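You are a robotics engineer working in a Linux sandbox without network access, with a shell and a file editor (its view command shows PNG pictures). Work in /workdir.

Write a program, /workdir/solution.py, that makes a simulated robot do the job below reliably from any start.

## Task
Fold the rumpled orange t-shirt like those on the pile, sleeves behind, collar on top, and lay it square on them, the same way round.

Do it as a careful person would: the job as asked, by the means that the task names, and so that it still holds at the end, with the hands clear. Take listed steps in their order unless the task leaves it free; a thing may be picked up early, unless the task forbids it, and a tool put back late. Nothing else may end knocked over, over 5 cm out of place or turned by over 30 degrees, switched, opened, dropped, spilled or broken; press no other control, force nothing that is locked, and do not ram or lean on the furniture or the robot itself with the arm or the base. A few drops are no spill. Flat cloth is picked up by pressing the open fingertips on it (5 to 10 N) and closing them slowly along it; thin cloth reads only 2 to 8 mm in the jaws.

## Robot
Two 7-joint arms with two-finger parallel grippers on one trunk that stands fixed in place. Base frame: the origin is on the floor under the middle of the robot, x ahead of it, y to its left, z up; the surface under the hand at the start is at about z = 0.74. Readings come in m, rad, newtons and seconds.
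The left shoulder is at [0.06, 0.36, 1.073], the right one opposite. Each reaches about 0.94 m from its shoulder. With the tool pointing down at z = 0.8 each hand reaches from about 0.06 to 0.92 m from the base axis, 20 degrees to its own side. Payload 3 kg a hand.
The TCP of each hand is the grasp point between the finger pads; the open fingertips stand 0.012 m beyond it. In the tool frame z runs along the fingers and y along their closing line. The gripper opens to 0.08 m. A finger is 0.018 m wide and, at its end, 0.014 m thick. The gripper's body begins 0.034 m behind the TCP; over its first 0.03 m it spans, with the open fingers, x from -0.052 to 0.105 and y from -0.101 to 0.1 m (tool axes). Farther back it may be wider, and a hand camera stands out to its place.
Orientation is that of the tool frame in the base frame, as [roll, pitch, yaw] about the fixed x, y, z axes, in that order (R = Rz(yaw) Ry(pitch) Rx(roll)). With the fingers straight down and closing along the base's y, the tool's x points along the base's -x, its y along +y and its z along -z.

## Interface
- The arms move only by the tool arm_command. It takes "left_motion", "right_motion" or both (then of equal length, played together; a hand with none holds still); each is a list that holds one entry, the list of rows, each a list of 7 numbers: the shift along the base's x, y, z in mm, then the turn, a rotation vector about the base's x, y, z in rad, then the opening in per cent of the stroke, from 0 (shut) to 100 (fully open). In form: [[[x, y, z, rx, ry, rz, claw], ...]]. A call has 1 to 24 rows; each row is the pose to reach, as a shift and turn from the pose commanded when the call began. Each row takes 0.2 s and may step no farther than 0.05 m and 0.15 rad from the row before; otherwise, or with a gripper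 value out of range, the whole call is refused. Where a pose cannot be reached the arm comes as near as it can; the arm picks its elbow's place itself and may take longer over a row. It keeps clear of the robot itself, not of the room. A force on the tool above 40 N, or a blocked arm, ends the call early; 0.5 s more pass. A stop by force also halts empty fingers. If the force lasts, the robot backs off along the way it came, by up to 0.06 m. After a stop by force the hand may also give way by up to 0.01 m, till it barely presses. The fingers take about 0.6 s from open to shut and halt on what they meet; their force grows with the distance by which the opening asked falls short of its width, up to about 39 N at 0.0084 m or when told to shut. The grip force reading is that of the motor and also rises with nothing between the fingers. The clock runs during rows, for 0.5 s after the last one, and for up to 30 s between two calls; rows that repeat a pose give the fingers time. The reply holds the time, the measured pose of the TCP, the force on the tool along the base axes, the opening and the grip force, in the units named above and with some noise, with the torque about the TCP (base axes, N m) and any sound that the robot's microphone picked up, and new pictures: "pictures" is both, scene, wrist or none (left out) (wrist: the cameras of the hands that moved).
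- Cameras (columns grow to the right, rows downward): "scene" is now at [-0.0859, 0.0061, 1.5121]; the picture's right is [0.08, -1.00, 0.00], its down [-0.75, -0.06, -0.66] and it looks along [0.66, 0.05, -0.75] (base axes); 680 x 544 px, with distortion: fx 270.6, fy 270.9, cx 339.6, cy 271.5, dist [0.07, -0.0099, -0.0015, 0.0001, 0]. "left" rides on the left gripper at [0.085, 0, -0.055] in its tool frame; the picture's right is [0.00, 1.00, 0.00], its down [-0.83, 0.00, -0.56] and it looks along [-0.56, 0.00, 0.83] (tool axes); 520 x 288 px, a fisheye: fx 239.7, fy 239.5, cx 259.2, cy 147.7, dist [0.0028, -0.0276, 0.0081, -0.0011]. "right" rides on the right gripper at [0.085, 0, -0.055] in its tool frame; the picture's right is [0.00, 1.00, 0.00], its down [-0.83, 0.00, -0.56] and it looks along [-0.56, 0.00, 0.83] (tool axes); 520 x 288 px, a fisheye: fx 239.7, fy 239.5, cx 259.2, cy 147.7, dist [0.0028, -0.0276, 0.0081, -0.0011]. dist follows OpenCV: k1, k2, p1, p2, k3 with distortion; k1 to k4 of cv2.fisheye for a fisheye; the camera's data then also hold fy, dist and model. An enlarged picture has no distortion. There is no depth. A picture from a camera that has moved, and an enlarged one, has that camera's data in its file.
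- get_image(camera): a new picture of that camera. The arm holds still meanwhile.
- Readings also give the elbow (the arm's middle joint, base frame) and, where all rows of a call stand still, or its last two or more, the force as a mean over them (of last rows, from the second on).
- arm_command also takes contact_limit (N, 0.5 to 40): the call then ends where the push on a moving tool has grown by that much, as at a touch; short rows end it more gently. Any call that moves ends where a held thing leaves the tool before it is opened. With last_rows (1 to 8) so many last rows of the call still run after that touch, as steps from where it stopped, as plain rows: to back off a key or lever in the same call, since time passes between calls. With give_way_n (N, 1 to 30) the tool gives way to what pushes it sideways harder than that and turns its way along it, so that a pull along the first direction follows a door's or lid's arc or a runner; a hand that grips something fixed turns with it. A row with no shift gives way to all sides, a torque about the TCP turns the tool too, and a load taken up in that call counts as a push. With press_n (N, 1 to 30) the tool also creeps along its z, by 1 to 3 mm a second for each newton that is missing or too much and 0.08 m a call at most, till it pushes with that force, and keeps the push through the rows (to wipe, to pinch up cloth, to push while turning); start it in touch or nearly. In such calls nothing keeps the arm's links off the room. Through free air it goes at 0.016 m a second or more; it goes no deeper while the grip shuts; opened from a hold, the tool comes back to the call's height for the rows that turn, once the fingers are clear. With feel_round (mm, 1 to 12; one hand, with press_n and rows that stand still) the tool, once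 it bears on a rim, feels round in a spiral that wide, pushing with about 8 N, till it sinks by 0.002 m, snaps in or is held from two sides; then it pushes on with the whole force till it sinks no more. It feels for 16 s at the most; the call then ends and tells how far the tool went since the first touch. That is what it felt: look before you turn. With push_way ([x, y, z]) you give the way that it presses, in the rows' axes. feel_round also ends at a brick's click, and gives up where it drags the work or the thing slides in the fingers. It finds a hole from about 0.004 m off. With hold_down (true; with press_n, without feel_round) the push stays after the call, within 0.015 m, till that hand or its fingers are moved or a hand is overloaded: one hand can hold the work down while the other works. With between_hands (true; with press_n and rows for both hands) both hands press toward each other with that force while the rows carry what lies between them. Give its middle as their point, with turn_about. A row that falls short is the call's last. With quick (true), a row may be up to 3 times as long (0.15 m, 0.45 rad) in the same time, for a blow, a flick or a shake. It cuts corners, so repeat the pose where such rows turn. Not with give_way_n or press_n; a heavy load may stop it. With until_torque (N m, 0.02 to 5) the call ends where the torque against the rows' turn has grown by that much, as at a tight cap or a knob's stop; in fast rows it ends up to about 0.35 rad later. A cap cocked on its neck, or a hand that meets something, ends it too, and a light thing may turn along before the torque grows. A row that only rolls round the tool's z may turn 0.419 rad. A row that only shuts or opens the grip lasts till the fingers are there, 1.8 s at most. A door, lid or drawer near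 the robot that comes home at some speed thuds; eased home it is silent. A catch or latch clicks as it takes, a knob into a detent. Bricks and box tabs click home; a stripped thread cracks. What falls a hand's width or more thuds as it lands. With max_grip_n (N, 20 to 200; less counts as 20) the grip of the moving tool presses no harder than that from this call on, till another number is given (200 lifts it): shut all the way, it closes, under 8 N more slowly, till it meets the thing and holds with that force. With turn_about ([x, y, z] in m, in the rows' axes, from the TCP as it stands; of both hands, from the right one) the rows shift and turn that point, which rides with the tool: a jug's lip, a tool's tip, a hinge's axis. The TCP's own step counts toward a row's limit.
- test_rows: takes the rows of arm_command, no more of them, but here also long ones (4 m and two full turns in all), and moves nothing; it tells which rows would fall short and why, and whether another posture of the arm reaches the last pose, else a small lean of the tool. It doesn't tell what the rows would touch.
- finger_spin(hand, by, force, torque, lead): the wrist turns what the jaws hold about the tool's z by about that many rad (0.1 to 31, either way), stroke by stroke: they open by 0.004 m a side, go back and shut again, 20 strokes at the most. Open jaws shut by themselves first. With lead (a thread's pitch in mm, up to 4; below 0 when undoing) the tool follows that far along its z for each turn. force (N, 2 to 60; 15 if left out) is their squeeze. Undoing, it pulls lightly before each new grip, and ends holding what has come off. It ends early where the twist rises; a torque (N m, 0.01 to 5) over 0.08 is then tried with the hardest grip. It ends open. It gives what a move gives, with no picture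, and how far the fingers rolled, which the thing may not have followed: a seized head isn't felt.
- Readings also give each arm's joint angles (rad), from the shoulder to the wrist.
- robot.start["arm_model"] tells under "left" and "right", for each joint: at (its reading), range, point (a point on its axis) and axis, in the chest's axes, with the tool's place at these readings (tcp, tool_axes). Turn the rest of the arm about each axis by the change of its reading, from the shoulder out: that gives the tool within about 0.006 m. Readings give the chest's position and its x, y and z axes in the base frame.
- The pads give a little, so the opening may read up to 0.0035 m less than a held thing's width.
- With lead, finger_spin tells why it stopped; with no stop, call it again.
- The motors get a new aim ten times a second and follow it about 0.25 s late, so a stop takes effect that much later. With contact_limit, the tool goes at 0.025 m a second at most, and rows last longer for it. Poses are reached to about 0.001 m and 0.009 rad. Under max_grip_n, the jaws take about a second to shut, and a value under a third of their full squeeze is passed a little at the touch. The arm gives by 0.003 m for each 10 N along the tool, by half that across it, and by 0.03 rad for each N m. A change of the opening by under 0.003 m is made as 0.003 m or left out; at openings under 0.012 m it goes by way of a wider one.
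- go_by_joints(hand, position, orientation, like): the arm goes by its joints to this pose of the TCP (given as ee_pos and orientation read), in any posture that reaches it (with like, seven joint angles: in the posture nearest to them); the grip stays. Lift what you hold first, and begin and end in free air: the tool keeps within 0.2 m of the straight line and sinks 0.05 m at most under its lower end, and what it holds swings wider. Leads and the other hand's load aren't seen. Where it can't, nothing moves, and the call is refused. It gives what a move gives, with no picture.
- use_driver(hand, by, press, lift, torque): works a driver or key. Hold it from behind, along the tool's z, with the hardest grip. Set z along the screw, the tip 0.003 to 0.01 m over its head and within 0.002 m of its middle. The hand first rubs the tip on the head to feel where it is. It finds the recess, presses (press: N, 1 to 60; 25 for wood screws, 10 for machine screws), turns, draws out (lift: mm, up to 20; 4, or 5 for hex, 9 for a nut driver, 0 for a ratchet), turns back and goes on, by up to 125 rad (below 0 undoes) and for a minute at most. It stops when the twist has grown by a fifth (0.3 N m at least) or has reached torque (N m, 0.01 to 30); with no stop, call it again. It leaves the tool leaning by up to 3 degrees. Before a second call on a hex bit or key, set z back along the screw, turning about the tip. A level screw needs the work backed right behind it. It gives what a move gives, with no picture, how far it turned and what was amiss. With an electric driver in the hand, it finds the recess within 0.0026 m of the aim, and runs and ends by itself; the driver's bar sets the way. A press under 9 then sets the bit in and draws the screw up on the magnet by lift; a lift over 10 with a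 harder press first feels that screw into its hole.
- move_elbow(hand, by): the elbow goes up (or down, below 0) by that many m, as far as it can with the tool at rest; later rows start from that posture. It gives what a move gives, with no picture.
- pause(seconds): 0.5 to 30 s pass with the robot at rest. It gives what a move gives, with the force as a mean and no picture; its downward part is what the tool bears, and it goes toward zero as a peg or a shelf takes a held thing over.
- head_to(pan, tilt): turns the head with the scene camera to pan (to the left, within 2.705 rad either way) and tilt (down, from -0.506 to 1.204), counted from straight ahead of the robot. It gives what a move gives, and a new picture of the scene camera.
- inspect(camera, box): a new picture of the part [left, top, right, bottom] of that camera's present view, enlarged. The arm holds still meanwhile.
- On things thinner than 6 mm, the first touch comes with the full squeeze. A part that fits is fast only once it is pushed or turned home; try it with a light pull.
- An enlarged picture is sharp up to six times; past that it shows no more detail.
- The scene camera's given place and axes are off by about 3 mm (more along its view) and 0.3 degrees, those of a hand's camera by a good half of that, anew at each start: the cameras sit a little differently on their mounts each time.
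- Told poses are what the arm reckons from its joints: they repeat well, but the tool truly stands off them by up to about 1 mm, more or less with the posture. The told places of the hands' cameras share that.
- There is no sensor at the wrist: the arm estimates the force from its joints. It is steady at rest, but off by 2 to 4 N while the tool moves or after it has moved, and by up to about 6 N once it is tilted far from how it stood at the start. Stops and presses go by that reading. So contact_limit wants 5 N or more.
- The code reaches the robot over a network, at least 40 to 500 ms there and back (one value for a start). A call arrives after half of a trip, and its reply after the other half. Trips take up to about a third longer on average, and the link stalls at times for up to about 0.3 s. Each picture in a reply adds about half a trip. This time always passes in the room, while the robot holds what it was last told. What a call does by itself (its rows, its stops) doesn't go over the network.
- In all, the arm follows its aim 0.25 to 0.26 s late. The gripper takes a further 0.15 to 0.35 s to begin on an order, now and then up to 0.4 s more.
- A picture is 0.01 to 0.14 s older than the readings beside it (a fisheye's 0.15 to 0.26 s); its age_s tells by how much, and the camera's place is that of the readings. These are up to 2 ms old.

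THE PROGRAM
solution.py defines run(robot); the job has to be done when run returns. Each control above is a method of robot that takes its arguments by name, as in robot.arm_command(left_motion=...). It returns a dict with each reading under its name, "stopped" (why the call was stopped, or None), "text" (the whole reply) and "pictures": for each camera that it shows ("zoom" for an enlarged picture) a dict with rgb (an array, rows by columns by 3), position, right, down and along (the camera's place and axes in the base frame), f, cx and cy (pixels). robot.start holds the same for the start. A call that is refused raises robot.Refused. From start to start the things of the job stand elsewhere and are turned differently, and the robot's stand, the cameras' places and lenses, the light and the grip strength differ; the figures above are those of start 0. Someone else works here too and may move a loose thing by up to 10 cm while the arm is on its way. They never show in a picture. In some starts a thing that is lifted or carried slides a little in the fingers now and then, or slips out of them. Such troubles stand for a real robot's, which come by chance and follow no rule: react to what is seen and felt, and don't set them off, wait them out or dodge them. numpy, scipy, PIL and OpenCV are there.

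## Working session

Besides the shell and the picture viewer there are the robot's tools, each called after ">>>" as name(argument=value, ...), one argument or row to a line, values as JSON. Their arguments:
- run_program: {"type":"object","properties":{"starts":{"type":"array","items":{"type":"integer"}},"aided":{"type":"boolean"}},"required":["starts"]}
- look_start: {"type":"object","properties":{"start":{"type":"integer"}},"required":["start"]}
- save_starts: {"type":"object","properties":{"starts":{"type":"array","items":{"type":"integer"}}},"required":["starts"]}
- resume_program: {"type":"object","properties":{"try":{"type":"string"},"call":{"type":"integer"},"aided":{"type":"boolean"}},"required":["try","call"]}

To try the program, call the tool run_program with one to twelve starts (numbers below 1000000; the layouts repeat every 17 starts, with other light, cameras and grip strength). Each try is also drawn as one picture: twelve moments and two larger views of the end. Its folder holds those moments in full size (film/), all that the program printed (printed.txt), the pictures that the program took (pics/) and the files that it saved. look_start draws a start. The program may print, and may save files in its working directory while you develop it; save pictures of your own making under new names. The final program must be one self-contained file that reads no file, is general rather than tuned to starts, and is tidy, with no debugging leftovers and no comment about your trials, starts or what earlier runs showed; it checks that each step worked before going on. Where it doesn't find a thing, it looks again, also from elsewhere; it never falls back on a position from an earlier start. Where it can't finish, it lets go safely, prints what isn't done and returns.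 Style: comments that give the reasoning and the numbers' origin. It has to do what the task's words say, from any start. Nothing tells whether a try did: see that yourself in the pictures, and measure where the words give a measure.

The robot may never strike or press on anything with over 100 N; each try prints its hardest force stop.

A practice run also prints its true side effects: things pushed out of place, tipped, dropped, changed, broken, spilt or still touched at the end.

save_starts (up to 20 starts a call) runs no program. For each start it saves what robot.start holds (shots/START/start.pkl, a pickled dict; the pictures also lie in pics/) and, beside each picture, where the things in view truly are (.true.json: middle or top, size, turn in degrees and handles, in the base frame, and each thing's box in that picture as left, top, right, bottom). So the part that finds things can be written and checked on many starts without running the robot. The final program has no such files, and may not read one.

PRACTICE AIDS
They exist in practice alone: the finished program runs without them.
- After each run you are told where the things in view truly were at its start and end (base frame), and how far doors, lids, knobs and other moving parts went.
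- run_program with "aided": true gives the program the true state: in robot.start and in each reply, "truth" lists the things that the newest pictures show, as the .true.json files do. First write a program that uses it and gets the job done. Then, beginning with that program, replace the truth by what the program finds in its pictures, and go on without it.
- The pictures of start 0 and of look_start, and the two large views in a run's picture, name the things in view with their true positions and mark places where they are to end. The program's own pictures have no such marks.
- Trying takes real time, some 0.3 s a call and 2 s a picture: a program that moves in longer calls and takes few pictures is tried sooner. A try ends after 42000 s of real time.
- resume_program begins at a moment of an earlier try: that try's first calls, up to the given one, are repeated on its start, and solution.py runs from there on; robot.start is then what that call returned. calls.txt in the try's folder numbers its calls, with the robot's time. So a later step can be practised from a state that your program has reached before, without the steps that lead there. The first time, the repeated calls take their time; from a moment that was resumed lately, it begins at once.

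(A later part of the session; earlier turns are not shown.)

```bash
cd /workdir; wc -l dev/*.py solution.py; cat dev/a_head.py
```

```text
   293 dev/a_head.py
   296 dev/b_eyes.py
    74 dev/base.py
   323 dev/c_hands.py
   225 dev/core.py
   496 dev/d_job.py
    26 dev/e1.py
    20 dev/e2.py
    12 dev/ends.py
    15 dev/endview.py
    44 dev/fake.py
    80 dev/fake2.py
    26 dev/fk.py
    12 dev/last.py
    11 dev/lib.py
    28 dev/log.py
    16 dev/p1.py
    44 dev/p2.py
   104 dev/p3.py
    40 dev/p4.py
    31 dev/p5.py
    19 dev/p6.py
    16 dev/p7.py
    14 dev/pk.py
     9 dev/raw.py
    77 dev/shape.py
    31 dev/sheet.py
    13 dev/show.py
    19 dev/t1.py
    20 dev/t2.py
    29 dev/t3.py
    13 dev/t4.py
    11 dev/t5.py
    14 dev/t6.py
    22 dev/t7.py
    20 dev/t8.py
     6 dev/t9.py
     1 dev/v.py
    18 dev/view.py
    76 dev/x.py
    52 dev/x1.py
    66 dev/x2.py
    55 dev/x3.py
    80 dev/x4.py
    57 dev/x5.py
    12 dev/x6.py
    54 dev/xbase.py
  1436 solution.py
  4456 total
"""Folds a rumpled t-shirt like those on the pile and lays it square on them.

1. Survey the table and the pile.
2. Unfold: hang the shirt from one tip, then from two, until its hem or its shoulders lie free.
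   Held by those, it is laid flat, face down, with the collar toward the robot.
3. Fold both sides in by their sleeves, then the collar half over the hem half. The print and
   the collar are now on top, and the collar points away from the robot.
4. Draw the packet onto the pile by its side edge.

Every step is judged from a new picture. After a bad one the work goes back to step 2.
"""
import math
from typing import NamedTuple

import cv2
import numpy as np
from scipy import interpolate, ndimage, optimize
from scipy.spatial.transform import Rotation

HANDS = ("left", "right")
SIDE = {"left": 1, "right": -1}
UP = np.array([0.0, 0.0, 1.0])
TOLD_TOP = 0.74      # the table's height as told; it is felt before any cloth is touched
TIP = 0.012          # the fingertips stand this far beyond the TCP
HALF_FINGER = 0.009
CRAMPED = 0.35       # nearer than this to its shoulder, a hand meets its own arm's foot
# Corners of the gripper's body and camera in tool axes, from the told sizes.
BODY = np.array([(x, y, z) for x in (-0.055, 0.12) for y in (-0.102, 0.102) for z in (-0.034, -0.11)])


class Mishap(Exception):
    """A step didn't work, but the job can go on from what is seen next."""


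class GiveUp(Exception):
    """The job can't be finished."""


def unit(v):
    v = np.asarray(v, float)
    return v / max(np.linalg.norm(v), 1e-9)


def heading(v):
    return math.atan2(v[1], v[0])


def way(angle):
    return np.array([np.cos(angle), np.sin(angle)])


def normal(v):
    return np.array([-v[1], v[0]])


def wrap(angle):
    return (angle + math.pi) % (2 * math.pi) - math.pi


def dist(a, b):
    return float(np.linalg.norm(np.subtract(a, b)))


def at(xy, z):
    return np.array([xy[0], xy[1], z], float)


def over(excess):
    return np.maximum(excess, 0)


class Frame(NamedTuple):
    """Axes on the table: v runs along the angle, u to the left of it."""
    origin: np.ndarray
    angle: float

    def place(self, uv):
        uv = np.asarray(uv, float)
        return self.origin + uv[..., :1] * normal(way(self.angle)) + uv[..., 1:] * way(self.angle)

    def own(self, xy):
        rel = np.asarray(xy) - self.origin
        return np.stack([rel @ normal(way(self.angle)), rel @ way(self.angle)], -1)

    def slid(self, length, turn):
        """The frame after it has gone along its own u on a circular arc."""
        chord = length * np.sinc(turn / 2 / math.pi)
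        return Frame(self.origin + normal(way(self.angle + turn / 2)) * chord, self.angle + turn)


# ---------------------------------------------------------------- arms

class Pose(NamedTuple):
    """A hand's pose. At yaw 0 the jaws close along y and the camera is on the robot's side.

    lean is a level vector: the way the fingers tip from straight down, as long as the angle.
    """
    pos: np.ndarray
    yaw: float
    lean: np.ndarray
    claw: float

    def rotation(self):
        tip = Rotation.from_rotvec([self.lean[1], -self.lean[0], 0.0])
        return tip * Rotation.from_euler("z", self.yaw) * Rotation.from_euler("y", math.pi)

    def toward(self, other, share):
        return Pose(*(a + (b - a) * share for a, b in zip(self, other)))

    def shifted(self, by):
        return self._replace(pos=self.pos + by)

    def body(self):
        return self.pos + self.rotation().apply(BODY)


def shoulder(hand):
    return np.array([0.06, 0.36 * SIDE[hand], 1.073])


def stretch(hand, xy):
    """The level distance from a hand's shoulder."""
    return np.linalg.norm(np.asarray(xy)[..., :2] - shoulder(hand)[:2], axis=-1)


def outward(hand, pos):
    return unit(np.asarray(pos)[:2] - shoulder(hand)[:2])


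def reaches(hand, pos, lean):
    """Whether the wrist stays within the arm's length (link sizes from the arm model)."""
    size = np.linalg.norm(lean)
    axis = at(unit(lean) * math.sin(size), -math.cos(size))
    arm = pos - 0.207 * axis - shoulder(hand)
    along = arm @ axis
    return math.hypot(along, np.linalg.norm(arm - along * axis) - 0.088) <= 0.69


def lean_to_reach(hand, pos, toward, most, lean=(0.0, 0.0)):
    """The lean with the least added along `toward` that brings pos within reach, or None."""
    for size in np.arange(0, most + 1e-6, 0.025):
        if reaches(hand, pos, lean + toward * size):
            return lean + toward * size
    return None


def in_reach(hand, pos):
    return lean_to_reach(hand, pos, outward(hand, pos), 1.3) is not None


def tilt_rise(lean):
    """How much higher the TCP must be for fingertips that lean about their closing line."""
    return TIP * (math.cos(lean) - 1) + HALF_FINGER * math.sin(lean)


def wrist_room(hand, pos, yaw):
    """How far the last joint is from the ends of its range (from the arm model)."""
    joint = SIDE[hand] * (yaw - heading(outward(hand, pos)))
    return min(joint + 3.648, 2.077 - joint)


def apart(one, other):
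    """Whether two hands keep 15 mm between their bodies, seen from above."""
    a, b = one.body()[:, :2], other.body()[:, :2]
    ways = [way(yaw + k * math.pi / 2) for yaw in (one.yaw, other.yaw) for k in range(4)]
    return any((a @ w).min() - (b @ w).max() > 0.015 for w in ways)


class Arms:
    """Turns poses in the base frame into the rows of arm_command."""

    def __init__(self, robot):
        self.robot = robot
        self.reading = robot.start
        self.pose = {}
        for hand in HANDS:
            shut = self.reading[hand + "_grip_force"] > 3
            self.note(hand, 0.0 if shut else min(100.0, self.gap(hand) / 0.0008))

    def note(self, hand, claw):
        """Takes the hand's pose from the last reading."""
        pos = np.array(self.reading[hand + "_ee_pos"], float)
        turn = Rotation.from_euler("xyz", self.reading[hand + "_orientation"])
        axis = turn.apply(UP)
        lean = unit(axis[:2]) * math.acos(min(1.0, -axis[2]))
        upright = Rotation.from_rotvec([-lean[1], lean[0], 0.0]) * turn
        yaw = heading(-upright.apply([1.0, 0, 0]))
        # The last joint tells which whole turn the yaw is on.
        about = heading(outward(hand, pos)) + SIDE[hand] * self.reading[hand + "_joint angles"][6]
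        self.pose[hand] = Pose(pos, about + wrap(yaw - about), lean, claw)

    def gap(self, hand):
        return self.reading[hand + "_finger_gap"]

    def force(self, hand):
        """How hard the hand presses down."""
        return self.reading[hand + "_wrist_force"][2]

    def holds(self, hand):
        """Thin cloth reads 2 mm or more in shut jaws; empty ones read under 1 mm."""
        return self.pose[hand].claw == 0 and self.gap(hand) > 0.0012

    def aim(self, hand, pos, yaw=None, claw=None, lean=(0.0, 0.0)):
        """A pose at pos, leaning as asked and then outward just enough to reach it."""
        now = self.pose[hand]
        pos = np.asarray(pos, float)
        lean = lean_to_reach(hand, pos, outward(hand, pos), 1.3, lean)
        if lean is None:
            lean = outward(hand, pos) * 1.1
        return Pose(pos, now.yaw if yaw is None else yaw, lean, now.claw if claw is None else claw)

    def send(self, rows, **options):
        motion = {}
        for hand in rows[0]:
            base = self.pose[hand]
            back = base.rotation().inv()
            motion[hand + "_motion"] = [[[*map(float, (row[hand].pos - base.pos) * 1000),
                                          *map(float, (row[hand].rotation() * back).as_rotvec()),
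                                          float(np.clip(row[hand].claw, 0, 100))] for row in rows]]
        self.reading = self.robot.arm_command(pictures="none", **motion, **options)
        done = not self.reading["stopped"]
        for hand, goal in rows[-1].items():
            self.note(hand, goal.claw)
            done &= dist(self.pose[hand].pos, goal.pos) < (0.05 if "press_n" in options else 0.015)
        LOG(self, rows, options, done)  #DEV
        return done

    def try_move(self, *stages, **options):
        """Goes straight from stage to stage; tells whether the hands got there.

        A stage gives poses by hand, and may ask for at least so many "rows" or a shorter "step".
        Rows stay a little under the limits of 0.05 m and 0.15 rad.
        """
        hands = [h for h in HANDS if any(h in stage for stage in stages)]
        now = {h: self.pose[h] for h in hands}
        rows = []
        for stage in stages:
            goal = {h: stage.get(h, now[h]) for h in hands}
            count = stage.get("rows", 1)
            for h in hands:
                count = max(count, math.ceil(dist(goal[h].pos, now[h].pos) / stage.get("step", 0.047)),
                            math.ceil(self.turn(now[h], goal[h]) / 0.14))
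            rows += [{h: now[h].toward(goal[h], k / count) for h in hands} for k in range(1, count + 1)]
            now = goal
        while rows:
            # A rotation vector can't tell a turn of more than half a circle.
            count = 1
            while count < min(24, len(rows)) and all(self.turn(self.pose[h], rows[count][h]) < 2.9 for h in hands):
                count += 1
            if not self.send(rows[:count], **options):
                return False
            rows = rows[count:]
        return True

    @staticmethod
    def turn(one, other):
        return abs(one.yaw - other.yaw) + dist(one.lean, other.lean)

    def move(self, *stages, **options):
        if not self.try_move(*stages, **options):
            raise Mishap(self.reading["stopped"] or "a hand fell short of its place")

    def twisted(self, hand):
        """Whether the elbow has swung aside, from where the arm soon runs into a joint's end."""
        return max(abs(self.reading[hand + "_joint angles"][k]) for k in (2, 4)) > 0.7

    def raise_elbow(self, hand):
        """Brings a twisted arm upright with its hand at rest."""
        if self.twisted(hand):
            DEV("   elbow", hand, self.reading[hand + "_joint angles"])  #DEV
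            try:
                self.reading = self.robot.move_elbow(hand=hand, by=0.3)
            except self.robot.Refused as refusal:
                DEV("   refused", refusal)  #DEV
                return
            self.note(hand, self.pose[hand].claw)
            DEV("   elbow now", self.reading[hand + "_joint angles"], self.reading["stopped"], self.reading["text"][:200])  #DEV

    def untwist(self, hand):
        """Brings an arm with an empty hand in free air back to the upright posture."""
        self.raise_elbow(hand)
        if self.twisted(hand):
            pose = self.pose[hand]
            try:
                self.reading = self.robot.go_by_joints(
                    hand=hand, position=pose.pos.tolist(), orientation=pose.rotation().as_euler("xyz").tolist(),
                    like=[0, 0, 0, 2.0, 0, 1.13, -0.5])
            except self.robot.Refused:
                return
            self.note(hand, pose.claw)
            DEV("   untwist", hand, self.reading[hand + "_joint angles"])  #DEV
```

```bash
cd /workdir; cat dev/b_eyes.py
```

```text
# ---------------------------------------------------------------- pictures

def project(cam, points):
    rel = np.asarray(points, float) - cam["position"]
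    depth = np.maximum(rel @ cam["along"], 1e-3)
    x, y = rel @ cam["right"] / depth, rel @ cam["down"] / depth
    k = cam.get("dist")
    if k is not None and cam.get("model") == "fisheye":
        r = np.hypot(x, y) + 1e-9
        t = np.arctan(r)
        grow = t * (1 + k[0] * t**2 + k[1] * t**4 + k[2] * t**6 + k[3] * t**8) / r
        x, y = x * grow, y * grow
    elif k is not None:
        r2 = np.minimum(x * x + y * y, 4.0)
        grow = 1 + k[0] * r2 + k[1] * r2**2 + k[4] * r2**3
        x, y = (x * grow + 2 * k[2] * x * y + k[3] * (r2 + 2 * x * x),
                y * grow + k[2] * (r2 + 2 * y * y) + 2 * k[3] * x * y)
    return np.stack([cam["f"] * x + cam["cx"], cam.get("fy", cam["f"]) * y + cam["cy"]], -1)


class Plan:
    """A picture redrawn as a map of the level plane at z: rows run along x, columns along y."""

    def __init__(self, cam, z, low, high, cell=0.0015):
        self.cam, self.z, self.low, self.cell = cam, z, np.array(low, float), cell
        xs, ys = (np.arange(a, b, cell) for a, b in zip(low, high))
        self.xy = np.stack(np.meshgrid(xs, ys, indexing="ij"), -1)
        uv = project(cam, np.dstack([self.xy, np.full(self.xy.shape[:2], z)])).astype(np.float32)
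        self.seen = ((uv > 1) & (uv < np.array(cam["rgb"].shape[1::-1]) - 2)).all(-1)
        self.rgb = cv2.remap(cam["rgb"], uv[..., 0], uv[..., 1], cv2.INTER_LINEAR)
        # A ratio hardly depends on the light: about 0.35 on the cloth, under 0.08 on table and print.
        soft = cv2.GaussianBlur(self.rgb.astype(np.float32), (0, 0), 0.8)
        self.orange = (soft[..., 0] - soft[..., 1]) / (soft[..., 0] + soft[..., 1] + 12) > 0.17

    def read(self, grid, xy):
        ij = (np.atleast_2d(xy) - self.low) / self.cell
        return ndimage.map_coordinates(np.asarray(grid, np.float32), np.moveaxis(ij, -1, 0), order=1, mode="nearest")

    def inside(self, corners):
        """The cells within the convex hull of these points."""
        hull = cv2.convexHull(np.round((corners - self.low) / self.cell).astype(np.int32)[:, ::-1].copy())
        return cv2.fillConvexPoly(np.zeros(self.orange.shape, np.uint8), hull, 1) > 0

    def shading(self):
        """How much lighter or darker the cloth is than its surroundings, as a share; NaN off the cloth."""
        cloth = ndimage.binary_erosion(self.orange, iterations=3)
        light = np.log(self.rgb[..., 0] + 10.0) * cloth
        # Creases are about 1 cm wide: wider than the grain, narrower than the changes of the light.
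        fine, coarse = (ndimage.gaussian_filter(light, width / self.cell)
                        / (ndimage.gaussian_filter(cloth * 1.0, width / self.cell) + 1e-6) for width in (0.002, 0.009))
        return np.where(cloth, fine - coarse, np.nan)

    def shapes(self, within=True):
        """The orange patches of over 40 square cm, largest first."""
        return self.outlines(self.orange & within)

    def outlines(self, mask):
        mask = ndimage.binary_opening(ndimage.binary_fill_holes(mask))
        labels, count = ndimage.label(mask)
        sizes = np.bincount(labels.ravel())[1:] * self.cell**2
        return [Shape(self, labels == k + 1) for k in np.argsort(-sizes) if sizes[k] > 0.004]


def sampled(line, step=0.008):
    line = np.asarray(line, float)
    run = np.r_[0, np.cumsum(np.linalg.norm(np.diff(line, axis=0), axis=1))]
    spots = np.linspace(0, run[-1], int(run[-1] / step) + 1)
    return np.stack([np.interp(spots, run, line[:, k]) for k in (0, 1)], -1)


def mirrored(half):
    return np.vstack([np.array(half)[::-1] * [-1, 1], half])


# The shirt's cut, measured on it lying flat: u across from its middle, v from the hem to the collar.
NECK_BASE = np.array([0.061, 0.423])
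SLEEVE_TIP = np.array([0.257, 0.325])
HEM_CORNER = np.array([0.158, 0.0])
LENGTH = 0.435
SLEEVE_V = 0.305     # the middle of a sleeve's outer edge
PRINT_RADIUS = 0.044
COLLAR = sampled(mirrored([(0, 0.42), (0.018, 0.421), (0.034, 0.425), (0.049, 0.433), NECK_BASE, (0.08, 0.414)]), 0.003)
HEM = sampled(mirrored([HEM_CORNER, (0.16, 0.12)]))
CUT = mirrored([HEM_CORNER, (0.161, 0.25), (0.2, 0.249), SLEEVE_TIP, (0.144, 0.392), (0.049, LENGTH)])
# Places that must be covered with cloth where that piece of the outline is what it seems.
BELOW_COLLAR = mirrored([(0.03, 0.39), (0.07, 0.38), (0.05, 0.35)])
ABOVE_HEM = mirrored([(0.05, 0.04), (0.12, 0.06), (0.05, 0.14)])


class Spot(NamedTuple):
    """A point on the cloth's edge, and the way from there into the cloth."""
    xy: np.ndarray
    inward: np.ndarray
    pointed: bool = True


class Shape:
    """An outline on a plan, with each place's signed distance from it (below zero inside)."""

    def __init__(self, plan, mask):
        self.plan, self.mask = plan, mask
        self.points = plan.xy[mask]
        self.centre = self.points.mean(0)
        self.area = mask.sum() * plan.cell**2
        rims, _ = cv2.findContours(mask.astype(np.uint8), cv2.RETR_EXTERNAL, cv2.CHAIN_APPROX_NONE)
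        rim = plan.low + max(rims, key=len)[:, 0, ::-1] * plan.cell
        self.rim = sampled(ndimage.gaussian_filter1d(np.vstack([rim, rim[:1]]), 1.5, axis=0, mode="wrap"), 0.003)[:-1]
        outside, inside = ndimage.distance_transform_edt(~mask), ndimage.distance_transform_edt(mask)
        self.field = ndimage.gaussian_filter(np.where(mask, 0.5 - inside, outside - 0.5), 0.8) * plan.cell

    def beyond(self, xy):
        return self.plan.read(self.field, xy)

    def spot(self, xy):
        """The outline's nearest point, facing the cloth within 5 cm of it."""
        edge = self.rim[np.argmin(np.linalg.norm(self.rim - xy, axis=1))]
        return Spot(edge, unit(self.points[np.linalg.norm(self.points - edge, axis=1) < 0.05].mean(0) - edge))

    def tip(self, toward):
        return self.spot(self.rim[np.argmax(self.rim @ toward)])

    def edge(self, frame, side, v):
        """The outline's outermost point at v; side is the sign of u."""
        uv = frame.own(self.rim)
        level = abs(uv[:, 1] - v) < max(0.005, abs(uv[:, 1] - v).min() + 0.001)
        return Spot(frame.place([side * (side * uv[level, 0]).max(), v]), -side * normal(way(frame.angle)), False)

    def print_centre(self):
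        """The middle of the pale print, or None. It may run over a fold, so the hull bounds it."""
        plan = self.plan
        depth = ndimage.distance_transform_edt(plan.inside(self.rim)) * plan.cell
        labels, _ = ndimage.label(~plan.orange & (depth > 0.004), np.ones((3, 3)))
        for label in np.argsort(-np.bincount(labels.ravel())[1:])[:4] + 1:
            patch = ndimage.binary_fill_holes(labels == label)
            border = ndimage.binary_dilation(patch) & ~patch
            # Cloth borders the print nearly all round; bare table in a bay of the outline has an open side.
            if patch.sum() * plan.cell**2 > PRINT_RADIUS**2 and plan.orange[border].mean() > 0.75:
                return plan.xy[patch].mean(0)
        return None

    def box(self):
        """The smallest rectangle round it, as a frame at its middle with v the long way, and its size."""
        centre, size, degrees = cv2.minAreaRect(self.rim.astype(np.float32))
        angle = math.radians(degrees) + (math.pi / 2 if size[1] > size[0] else 0)
        return Frame(np.array(centre), angle), np.sort(size)

    def fill(self):
        """The share of that rectangle which its hull covers."""
        return self.plan.inside(self.rim).sum() * self.plan.cell**2 / np.prod(self.box()[1])

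    def matches(self, line, covered, keep=5):
        """The best places of a piece of the cut on this outline, as (mean misfit, frame)."""
        middle = line.mean(0)

        def misfit(places):
            c, s = np.cos(places[..., 2:3]), np.sin(places[..., 2:3])

            def beyond(uv):
                u, v = (uv - middle).T
                return self.beyond(np.stack([places[..., 0:1] + v * c - u * s, places[..., 1:2] + v * s + u * c], -1))
            return np.concatenate([beyond(line), np.maximum(beyond(covered), 0)], -1)

        # Try one point of the piece on every part of the rim at every turn, then refine the best.
        anchor = line[np.argmin(abs(line[:, 0]))] - middle
        turns = np.arange(0, 2 * math.pi, 0.1)
        spots = self.rim[::2, None] - anchor[0] * normal(way(turns)).T - anchor[1] * way(turns).T
        places = np.dstack([spots, np.broadcast_to(turns, spots.shape[:2])]).reshape(-1, 3)
        cost = np.minimum(np.abs(misfit(places)), 0.02).mean(-1)
        found = []
        for _ in range(keep):
            first = places[np.argmin(cost)]
            cost[(np.linalg.norm(places[:, :2] - first[:2], axis=1) < 0.03) & (abs(wrap(places[:, 2] - first[2])) < 0.4)] = 1
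            fit = optimize.least_squares(lambda p: misfit((first + p - 1)[None])[0], np.ones(3), loss="soft_l1",
                                         f_scale=0.003, x_scale=[0.01, 0.01, 0.05], diff_step=5e-4, max_nfev=25)
            best = first + fit.x - 1
            frame = Frame(best[:2], float(wrap(best[2])))
            found.append((float(np.abs(fit.fun).sum() / len(line)), frame._replace(origin=frame.place(-middle))))
        return sorted(found, key=lambda f: f[0])

    def hem_corners(self):
        """Both corners of the hem, where it lies free with the sides running up from it."""
        misfit, frame = self.matches(HEM, ABOVE_HEM)[0]
        DEV("   hem", round(misfit * 1000, 1))  #DEV
        if misfit > 0.0042:
            return None
        corners = [self.tip(unit(frame.place([side, -1]) - frame.origin)) for side in (1, -1)]
        near = [frame.place(HEM_CORNER * [side, 1]) for side in (1, -1)]
        return [c if dist(c.xy, xy) < 0.03 else self.spot(xy) for c, xy in zip(corners, near)]

    def flat_frame(self):
        """The shirt's frame, where the hem and the collar lie as far apart and as square as they are cut."""
        misfit, hem = self.matches(HEM, ABOVE_HEM)[0]
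        # A corner that lies folded under makes the hem's misfit about 4 mm.
        for notch, collar in self.matches(COLLAR, BELOW_COLLAR) if misfit < 0.0032 else []:
            neck = collar.place([0, LENGTH])
            u, v = hem.own(neck)
            DEV("   flat", round(misfit * 1000, 1), round(notch * 1000, 1), np.round([u, v, wrap(collar.angle - hem.angle)], 3))  #DEV
            if notch < 0.0033 and abs(u) < 0.03 and -0.008 < v - LENGTH < 0.025 and abs(wrap(collar.angle - hem.angle)) < 0.12:
                return Frame(hem.origin, heading(neck - hem.origin))
        return None


class Table(NamedTuple):
    near: float
    far: float
    right: float
    left: float

    def room(self, xy):
        """How far points lie within the edges."""
        x, y = np.moveaxis(np.asarray(xy), -1, 0)
        return np.minimum(np.minimum(x - self.near, self.far - x), np.minimum(y - self.right, self.left - y))

    def clears(self, pose):
        """Walls may stand right at the far and left edges: the whole hand keeps 3 cm from them."""
        body = np.vstack([pose.body(), pose.pos])
        return body[:, 0].max() < self.far - 0.03 and body[:, 1].max() < self.left - 0.03


def find_table(cam):
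    """The light table top stands square to the robot; its edges are the steepest steps in brightness."""
    plan = Plan(cam, TOLD_TOP, (0.1, -1.0), (1.3, 1.0), 0.004)
    light = plan.rgb[..., 1].astype(float)
    xs, ys = plan.xy[:, 0, 0], plan.xy[0, :, 1]
    # Medians along each edge pass over the arms and the shirts.
    rise = np.median(ndimage.gaussian_filter(light, 1.2, order=(1, 0))[:, abs(ys) < 0.4], axis=1)
    near = xs[np.argmax(np.where(xs < 0.6, rise, 0))]
    far = xs[np.argmin(np.where(xs > near + 0.4, rise, 0))]
    rise = np.median(ndimage.gaussian_filter(light, 1.2, order=(0, 1))[(xs > near + 0.1) & (xs < far)], axis=0)
    return Table(near, far, ys[np.argmax(np.where(ys < -0.3, rise, 0))], ys[np.argmin(np.where(ys > 0.3, rise, 0))])


class Folded(NamedTuple):
    """A folded shirt seen from above: its frame (at its middle, v toward the collar), width and length,
    top, print, outline, and how strongly its chest is shaded."""
    frame: Frame
    size: np.ndarray
    top: float
    print_at: np.ndarray
    rim: np.ndarray
    shading: float

    def corners(self, margin=0.0):
        return self.frame.place(mirrored([(1, 1), (1, -1)]) * (self.size / 2 + margin))

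    def beyond(self, xy):
        """How far points lie outside its rectangle."""
        return (abs(self.frame.own(xy)) - self.size / 2).max(-1)

    def moved(self, frame):
        return self._replace(frame=frame, print_at=frame.place(self.frame.own(self.print_at)))

    def sticking_out(self, laid):
        """The outline of a shirt laid on this one, in this one's axes, and how far each point sticks out at a side.

        Both have the same colour, so an edge that lies back from the pile's can't be seen;
        the shift of the print gives an idea of it.
        """
        uv = self.frame.own(laid.rim)
        shift = self.frame.own(laid.print_at)[0] - self.frame.own(self.print_at)[0]
        overhang = abs(uv[:, 0]) - self.size[0] / 2
        return uv, np.where(overhang > 0.003, overhang - np.sign(uv[:, 0]) * shift / 2, 0)


class Eyes:
    """The cameras. The scene camera's told place is corrected against a hand's camera."""

    def __init__(self, robot):
        self.robot = robot
        self.offset = np.zeros(3)
        self.scene = None
        self.turn(0.0)

    def turn(self, pan):
        """Looking 50 degrees down, the head has the whole table in view."""
        self.scene = self.robot.head_to(pan=pan, tilt=0.87)["pictures"]["scene"]

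    def corrected(self, cam):
        return {**cam, "position": np.asarray(cam["position"]) + self.offset}

    def take(self, camera):
        reply = self.robot.get_image(camera=camera)
        _truth(reply)  #DEV
        cam = reply["pictures"][camera]
        return self.corrected(cam) if camera == "scene" else cam

    def enlarged(self, z, low, high):
        """A plan of this part of the table, from an enlarged scene picture."""
        uv = project(self.corrected(self.scene), [(x, y, z) for x in (low[0], high[0]) for y in (low[1], high[1])])
        limit = np.array(self.scene["rgb"].shape[1::-1]) - 1
        box = np.r_[np.clip(uv.min(0), 0, limit), np.clip(uv.max(0), 0, limit)]
        reply = self.robot.inspect(camera="scene", box=[int(v) for v in box])
        _truth(reply)  #DEV
        return Plan(self.corrected(reply["pictures"]["zoom"]), z, low, high)
```

```bash
cd /workdir; cat dev/c_hands.py
```

```text
# ---------------------------------------------------------------- the workplace

def choose_site(table, pile):
    """Where the flat shirt is to lie, as a frame at its collar with v toward the hem, and that place's cost."""
    x, y, angle = (g.ravel() for g in np.meshgrid(table.near + np.arange(-0.005, 0.3, 0.01), np.arange(-0.15, 0.4, 0.01),
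                                                  np.arange(-0.6, 0.61, 0.1)))

    def place(u, v):
        return np.stack([x + v * np.cos(angle) - u * np.sin(angle), y + v * np.sin(angle) + u * np.cos(angle)], -1)

    cost = 0.15 * abs(angle) + 0.15 * abs(y - 0.1) + 0.1 * x
    for u, v in CUT:
        room = table.room(place(u, LENGTH - v))
        cost += 0.2 * over(0.03 - room) + 10 * over(-0.005 - room) + 10 * over(0.05 - pile.beyond(place(u, LENGTH - v)))
    for hand in HANDS:
        def far(u, v):
            return stretch(hand, place(SIDE[hand] * u, v))

        # The hands work at the collar, shoulders and sleeves, and out to the hem and a little beyond.
        for u, v in ((0.07, 0.02), (0.125, 0.05), (0.26, 0.08)):
            cost += 10 * over(CRAMPED + 0.015 - far(u, v))
        # Near its sixth joint's end, an arm that holds the shoulders swings its elbow aside.
        cost += 2 * over(CRAMPED + 0.04 - far(0.08, 0.03))
        cost += 3 * over(far(0.125, 0.48) - 0.89) + over(far(0.14, 0.42) - 0.76) + 2 * over(far(-0.045, 0.11) - 0.76)
        cost += 10 * over(place(SIDE[hand] * 0.14, 0.42)[:, 0] + 0.15 - table.far)
        # A hand at a sleeve's tip spans 0.1 m to the side.
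        beside = place(SIDE[hand] * 0.35, 0.11)
        cost += 1 * over(0.02 - pile.beyond(beside)) + 10 * over(beside[:, 1] + 0.04 - table.left)
    best = np.argmin(cost)
    return Frame(np.array([x[best], y[best]]), float(angle[best])), cost[best]


class Grip(NamedTuple):
    """A hand's pose with its open fingertips on the table, and the way into the cloth along its jaws."""
    pose: Pose
    inward: np.ndarray
    cost: float


class Worker:
    """Looking at the table, and picking up and putting down cloth."""

    def __init__(self, robot):
        self.arms = Arms(robot)
        self.eyes = Eyes(robot)
        self.table = find_table(self.eyes.scene)
        self.top = TOLD_TOP
        self.pile = None
        self.home = None     # the frame where the pile belongs
        self.siding = None   # the frame where the pile waits while the shirt is spread out
        self.site = None

    def above(self, xy, height):
        """The TCP's place with the fingertips so high over the table."""
        return at(xy, self.top + TIP + height)

    def park(self, hands=HANDS, first=()):
        """Raises the hands out of the scene camera's view, well away from the walls."""
        arms = self.arms
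        aside = {"left": min(0.38, self.table.left - 0.17), "right": -0.38}
        last = {**arms.pose, **(first[-1] if first else {})}
        # Hands that are close together draw apart as they rise, and keep their lean till then.
        spread = 0.04 if dist(last["left"].pos, last["right"].pos) < 0.3 else 0.0
        rise = {h: arms.aim(h, at(last[h].pos + [0, SIDE[h] * spread, 0], max(last[h].pos[2] + spread, self.top + 0.16)),
                            claw=last[h].claw, lean=last[h].lean) for h in hands}
        parked = {h: arms.aim(h, [0.55, aside[h], self.top + 0.36], -SIDE[h] * 0.5, 45) for h in hands}
        if first or any(dist(parked[h].pos, arms.pose[h].pos) > 0.02 for h in hands):
            arms.move(*first, rise, parked)
        for hand in hands:
            arms.untwist(hand)

    # ------------------------------------------------------------ looking

    def survey(self):
        self.park()
        for pan in (-0.3, 0.3, None):
            wide = self.overview()
            piles = [s for s in wide.shapes() if s.print_centre() is not None and s.fill() > 0.92]
            if piles:
                break
            if pan is None:
                raise GiveUp("no pile of folded shirts is in view")
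            self.eyes.turn(pan)
        self.table = find_table(wide.cam)
        self.feel_table(wide)
        self.pile = self.measure_folded(piles[0].box()[0], self.top + 0.04)
        self.park(["right"])
        # A hand's camera is near and well mounted, so its view of the print corrects the scene camera.
        seen = self.eyes.enlarged(self.pile.top, self.pile.print_at - 0.1, self.pile.print_at + 0.1).shapes()
        if seen and seen[0].print_centre() is not None:
            self.eyes.offset += at(self.pile.print_at - seen[0].print_centre(), 0)
        self.home = self.pile.frame
        self.plan_room()
        DEV("survey", np.round(self.table, 3), self.top, self.eyes.offset.round(4))  #DEV

    def plan_room(self):
        """Chooses the site. The pile makes way to the right only where the site would else be much worse."""
        plans = []
        for length in (0.0, 0.1, 0.14, 0.18):
            pile = self.pile.moved(self.home.slid(-length, 0))
            site, cost = choose_site(self.table, pile)
            if length:
                cost += 0.06 + 0.1 * length + 10 * over(0.03 - self.table.room(pile.corners()).min())
                cost += 10 * over(CRAMPED - stretch("right", self.home.place([pile.size[0] / 2, 0])))
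            plans.append((cost, pile.frame, site))
        DEV("plans", [(round(float(c), 3), s.origin.round(2).tolist(), round(s.angle, 1)) for c, _, s in plans])  #DEV
        _, self.siding, self.site = min(plans, key=lambda plan: plan[0])

    def feel_table(self, wide):
        """Learns the table's height at a bare spot, by a touch as gentle as that on cloth."""
        arms = self.arms
        bare = ndimage.distance_transform_edt(~wide.orange) * wide.cell > 0.14
        bare &= (self.table.room(wide.xy) > 0.16) & (stretch("left", wide.xy) > CRAMPED + 0.05)
        spots = wide.xy[bare]
        xy = spots[np.argmin(np.linalg.norm(spots - (0.55, 0.25), axis=1))]
        arms.move(*({"left": arms.aim("left", self.above(xy, height), claw=45)} for height in (0.15, 0.025)))
        for _ in range(4):
            # A hard top needs a slower approach than a press makes through free air.
            arms.try_move({"left": arms.pose["left"].shifted(-UP * 0.036), "step": 0.0015}, contact_limit=5)
            self.press(["left"], 8)
            if arms.force("left") > 5:
                self.top = arms.pose["left"].pos[2] - TIP
                return self.park(["left"])
        raise GiveUp("the hand feels no table")

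    def overview(self):
        t = self.table
        return Plan(self.eyes.take("scene"), self.top + 0.003, (t.near - 0.04, t.right), (t.far - 0.015, t.left), 0.004)

    def follow_pile(self, cam):
        """Notices from its print whether someone has moved the pile."""
        pile = self.pile
        plan = Plan(cam, pile.top, pile.print_at - 0.2, pile.print_at + 0.2, 0.003)
        pale = ndimage.binary_closing(ndimage.binary_fill_holes(plan.orange) & ~plan.orange, iterations=3)
        labels, count = ndimage.label(pale)
        patches = [plan.xy[labels == k] for k in range(1, count + 1)]
        shifts = [p.mean(0) - pile.print_at for p in patches if len(p) * plan.cell**2 > 2 * PRINT_RADIUS**2]
        shift = min(shifts, key=np.linalg.norm, default=np.zeros(2))
        if 0.015 < np.linalg.norm(shift) < 0.13:
            DEV("PILE MOVED", shift)  #DEV
            self.pile = pile.moved(pile.frame._replace(origin=pile.frame.origin + shift))
            self.home = self.home._replace(origin=self.home.origin + shift)
            self.plan_room()

    def beside_pile(self, plan):
        """The cells that the pile neither covers nor hides from this camera."""
        eye, corners = plan.cam["position"], self.pile.corners(0.012)
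        cast = eye[:2] + (corners - eye[:2]) * (eye[2] - plan.z) / (eye[2] - self.pile.top)
        return ~plan.inside(np.vstack([corners, cast]))

    def look(self):
        """The shirt's outline on the table."""
        for pan in (-0.3, 0.3, None):
            wide = self.overview()
            self.follow_pile(wide.cam)
            shapes = wide.shapes(self.beside_pile(wide))
            if shapes:
                plan = self.eyes.enlarged(wide.z, shapes[0].points.min(0) - 0.04, shapes[0].points.max(0) + 0.04)
                shapes = plan.shapes(self.beside_pile(plan) & (self.table.room(plan.xy) > -0.04))
            if shapes:
                KEEP("look", cam=plan.cam, lo=plan.low, hi=plan.xy[-1, -1], site=tuple(self.site))  #DEV
                return shapes[0]
            if pan is not None:
                self.eyes.turn(pan)
        raise GiveUp("the shirt isn't on the table")

    def viewpoints(self, hand, places, z):
        """Poses with the hand's camera 0.38 m over each place, or as nearly as it reaches; none if it doesn't."""
        now = self.arms.pose[hand].yaw
        options = [(math.inf, [])]
        for yaw in now + np.arange(-3.6, 3.7, 0.2):
            for slant in (0.0, 0.2, 0.4):
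                # The part of the view that the fingers leave free looks 0.42 rad off the tool's axis.
                pose = Pose(np.zeros(3), yaw, -way(yaw) * (0.42 - slant), 100)
                back = at(way(yaw) * 0.38 * math.tan(slant), 0) + pose.rotation().apply([0.085, 0, -0.055])
                poses = [pose.shifted(at(xy, z + 0.38) - back) for xy in places]
                if all(reaches(hand, p.pos, p.lean) and wrist_room(hand, p.pos, yaw) > 0.3 and self.table.clears(p)
                       and stretch(hand, p.pos) > CRAMPED for p in poses):
                    # The view is wide along the jaws' line, so the places should lie along that.
                    options.append((abs(yaw - now) + 10 * slant + 15 * abs(way(yaw) @ (places[0] - places[-1])), poses))
        return min(options, key=lambda o: o[0])[1]

    def look_down(self, hand, places, z):
        poses = self.viewpoints(hand, places, z)
        if not poses:
            raise Mishap("a hand's camera can't be brought over the cloth")
        if dist(self.arms.pose[hand].pos, poses[-1].pos) < dist(self.arms.pose[hand].pos, poses[0].pos):
            poses.reverse()
        cams = []
        for pose in poses:
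            # The repeated pose lets the arm settle, since the picture is older than the reading.
            self.arms.move({hand: pose}, {hand: pose})
            cams.append(self.eyes.take(hand))
        return cams

    def measure_folded(self, near, top):
        """Measures a folded shirt near a frame from over each of its sides, where height doesn't shift that side."""
        xy = near.origin
        cams = self.look_down("right", near.place([(0.095, 0), (-0.095, 0)]), top)
        KEEP("folded", cam=cams[0], cams=cams, lo=xy - 0.2, hi=xy + 0.2)  #DEV

        def nearest(shapes):
            shape = min(shapes, key=lambda s: dist(s.centre, xy), default=None)
            if shape is None or shape.print_centre() is None:
                raise Mishap("no print shows on top of the folded shirt")
            return shape

        # The print's parallax gives the height.
        eyes = np.array([cam["position"] for cam in cams])
        rays = [nearest(Plan(cam, top, xy - 0.2, xy + 0.2).shapes()).print_centre() - cam["position"][:2] for cam in cams]
        base = (eyes[1] - eyes[0])[:2]
        top = eyes[:, 2].mean() - base @ (rays[0] - rays[1]) / dist(*rays)**2 * (eyes[:, 2].mean() - top)
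        plans = [Plan(cam, top, xy - 0.2, xy + 0.2) for cam in cams]
        first_half = (plans[0].xy - xy) @ base < 0
        shape = nearest(plans[0].outlines(np.where(first_half, plans[0].orange, plans[1].orange)))
        frame, _ = shape.box()
        # The print lies toward the fold, so the collar is at the other end.
        print_at = shape.print_centre()
        turns = wrap(frame.angle + np.arange(4) * math.pi / 2)
        frame = frame._replace(angle=float(min(turns, key=lambda a: way(a) @ (print_at - frame.origin))))
        chest = (abs(frame.own(plans[0].xy)) < 0.073).all(-1)
        shading = float(np.nanstd([plan.shading()[chest] for plan in plans]))
        size = np.ptp(frame.own(shape.rim), axis=0)
        DEV("folded", frame.origin.round(3), round(math.degrees(frame.angle), 1), size.round(3), "top", round(top, 3), "print", frame.own(print_at).round(3), "fill", round(shape.fill(), 3), "shading", round(shading, 3), _PILE[0])  #DEV
        return Folded(frame, size, float(top), print_at, shape.rim, shading)

    # ------------------------------------------------------------ handling cloth

    def grips(self, hand, spot, turn=0.0, askew=1.6, rise=0.0):
        """The ways for a hand to pinch at a spot, best first.

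        The jaws close toward the cloth, one fingertip on it and one just off its edge; at most
        `askew` rad off that line where reach or walls demand it. The wrist keeps room for `turn`.
        """
        found = []
        for off in np.arange(-1.5, 1.6, 0.3):
            # Across a pointed tip, the fingers must stand farther in to find cloth under them.
            xy = spot.xy + spot.inward * (0.016 + (0.014 if spot.pointed else -0.004) * abs(math.sin(off)))
            if abs(off) > askew + 0.01 or stretch(hand, xy) < CRAMPED - 0.02 or self.table.room(xy) < 0.005:
                continue
            closing = heading(spot.inward) + off
            for yaw in closing + (np.arange(-3, 4) + 0.5) * math.pi:
                if min(wrist_room(hand, xy, yaw), wrist_room(hand, xy, yaw + turn)) < 0.55:
                    continue
                # Only a lean about the closing line keeps both fingertips down; the camera's side has less room.
                ahead = way(yaw) @ outward(hand, xy) > 0
                lean = lean_to_reach(hand, self.above(xy, rise), way(yaw) * (1 if ahead else -1), 0.33 if ahead else 0.6)
                if lean is None:
                    continue
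                size = np.linalg.norm(lean)
                pose = Pose(self.above(xy, rise + tilt_rise(size)), yaw, lean, 45)
                if self.table.clears(pose) and self.clears_pile(pose):
                    cost = abs(off) + 2 * size + 0.1 * abs(yaw + turn + SIDE[hand] * 0.7)
                    found.append(Grip(pose, way(closing) * math.cos(off), cost))
        return sorted(found, key=lambda g: g.cost)

    def clears_pile(self, pose):
        """The underside of the gripper's body is hardly higher over the table than the pile is."""
        under = pose.body()[::2]
        rim = np.vstack([np.linspace(a, b, 8) for a in under for b in under])
        return not ((self.pile.beyond(rim[:, :2]) < 0.005) & (rim[:, 2] < self.pile.top)).any()

    def grip_pair(self, spots, **options):
        """The best grips of both hands at two spots, the left hand at the left one; None if there are none."""
        spots = sorted(spots, key=lambda s: -s.xy[1])
        lefts, rights = (self.grips(hand, spot, **options) for hand, spot in zip(HANDS, spots))
        pairs = sorted(((a, b) for a in lefts for b in rights), key=lambda p: p[0].cost + p[1].cost)
        return next((dict(zip(HANDS, pair)) for pair in pairs if apart(pair[0].pose, pair[1].pose)), None)

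    def press(self, hands, force, rows=4):
        self.arms.move({**{h: self.arms.pose[h] for h in hands}, "rows": rows}, press_n=force, push_way=[0, 0, -1])

    def pinch(self, grips, thick=0.003):
        """Takes hold of the cloth. A hand that comes up empty tries once more, farther in."""
        if not grips:
            raise Mishap("the cloth is out of the hands' reach")
        arms = self.arms
        high = {h: g.pose.shifted(UP * 0.13) for h, g in grips.items()}
        self.close_on(grips, thick, {h: arms.aim(h, p.pos, p.yaw, p.claw, p.lean) for h, p in high.items()})
        for hand, grip in grips.items():
            if not arms.holds(hand):
                DEV("   REPINCH", hand)  #DEV
                again = grip._replace(pose=grip.pose.shifted(at(grip.inward * 0.008, 0)))
                self.close_on({hand: again}, thick, {hand: again.pose.shifted(UP * (thick + 0.025)), "rows": 4})
        self.check_held(grips)

    def close_on(self, grips, thick, approach):
        """Presses the open fingertips on the cloth with 8 N and closes them along it."""
        arms = self.arms

        def raised(height):
            return {h: g.pose.shifted(UP * height) for h, g in grips.items()}

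        arms.move(approach, raised(thick + 0.025), {**raised(thick + 0.004), "rows": 2})
        self.press(grips, 8)
        if min(arms.force(h) for h in grips) < 5:
            self.press(grips, 8)
        felt = {h: arms.pose[h].pos[2] - g.pose.pos[2] for h, g in grips.items()}
        DEV("   thickness", {h: round(1000 * float(v), 1) for h, v in felt.items()}, {h: round(float(g.cost), 2) for h, g in grips.items()})  #DEV
        # Jaws that shut while they bear on the bare table jam, so there the push is taken off first.
        ready = {h: arms.pose[h].shifted(UP * (0.003 if felt[h] < 0.0007 else 0)) for h in grips}
        # Going inward while closing, the outer finger does most of the travel and the cloth stays put.
        shut = {h: ready[h].shifted(at(g.inward * 0.009, 0))._replace(claw=0) for h, g in grips.items()}
        arms.move(*([ready] if min(felt.values()) < 0.0007 else []), {**shut, "rows": 4}, {**shut, "rows": 4})
        if any(arms.reading[h + "_grip_force"] < 5 for h in grips):
            arms.move({h: arms.pose[h] for h in grips})

    def carry(self, *stages):
        """Moves with cloth in the jaws, and checks that it is still there."""
        self.arms.move(*stages)
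        self.check_held([h for h in HANDS if h in stages[-1]])

    def check_held(self, hands):
        if not all(self.arms.holds(h) for h in hands):
            raise Mishap("the cloth isn't in the jaws")

    def let_go(self, hands, sweep=(0.0, 0.0), rise=0.02):
        """Opens just wide enough to free the cloth, waits for the fingers, and parks."""
        opened = {h: self.arms.pose[h].shifted(UP * 0.0025)._replace(claw=35) for h in hands}
        swept = {h: p.shifted(at(sweep, rise)) for h, p in opened.items()}
        self.park(hands, [opened, {**opened, "rows": 4}, {**swept, "rows": 3}])
```

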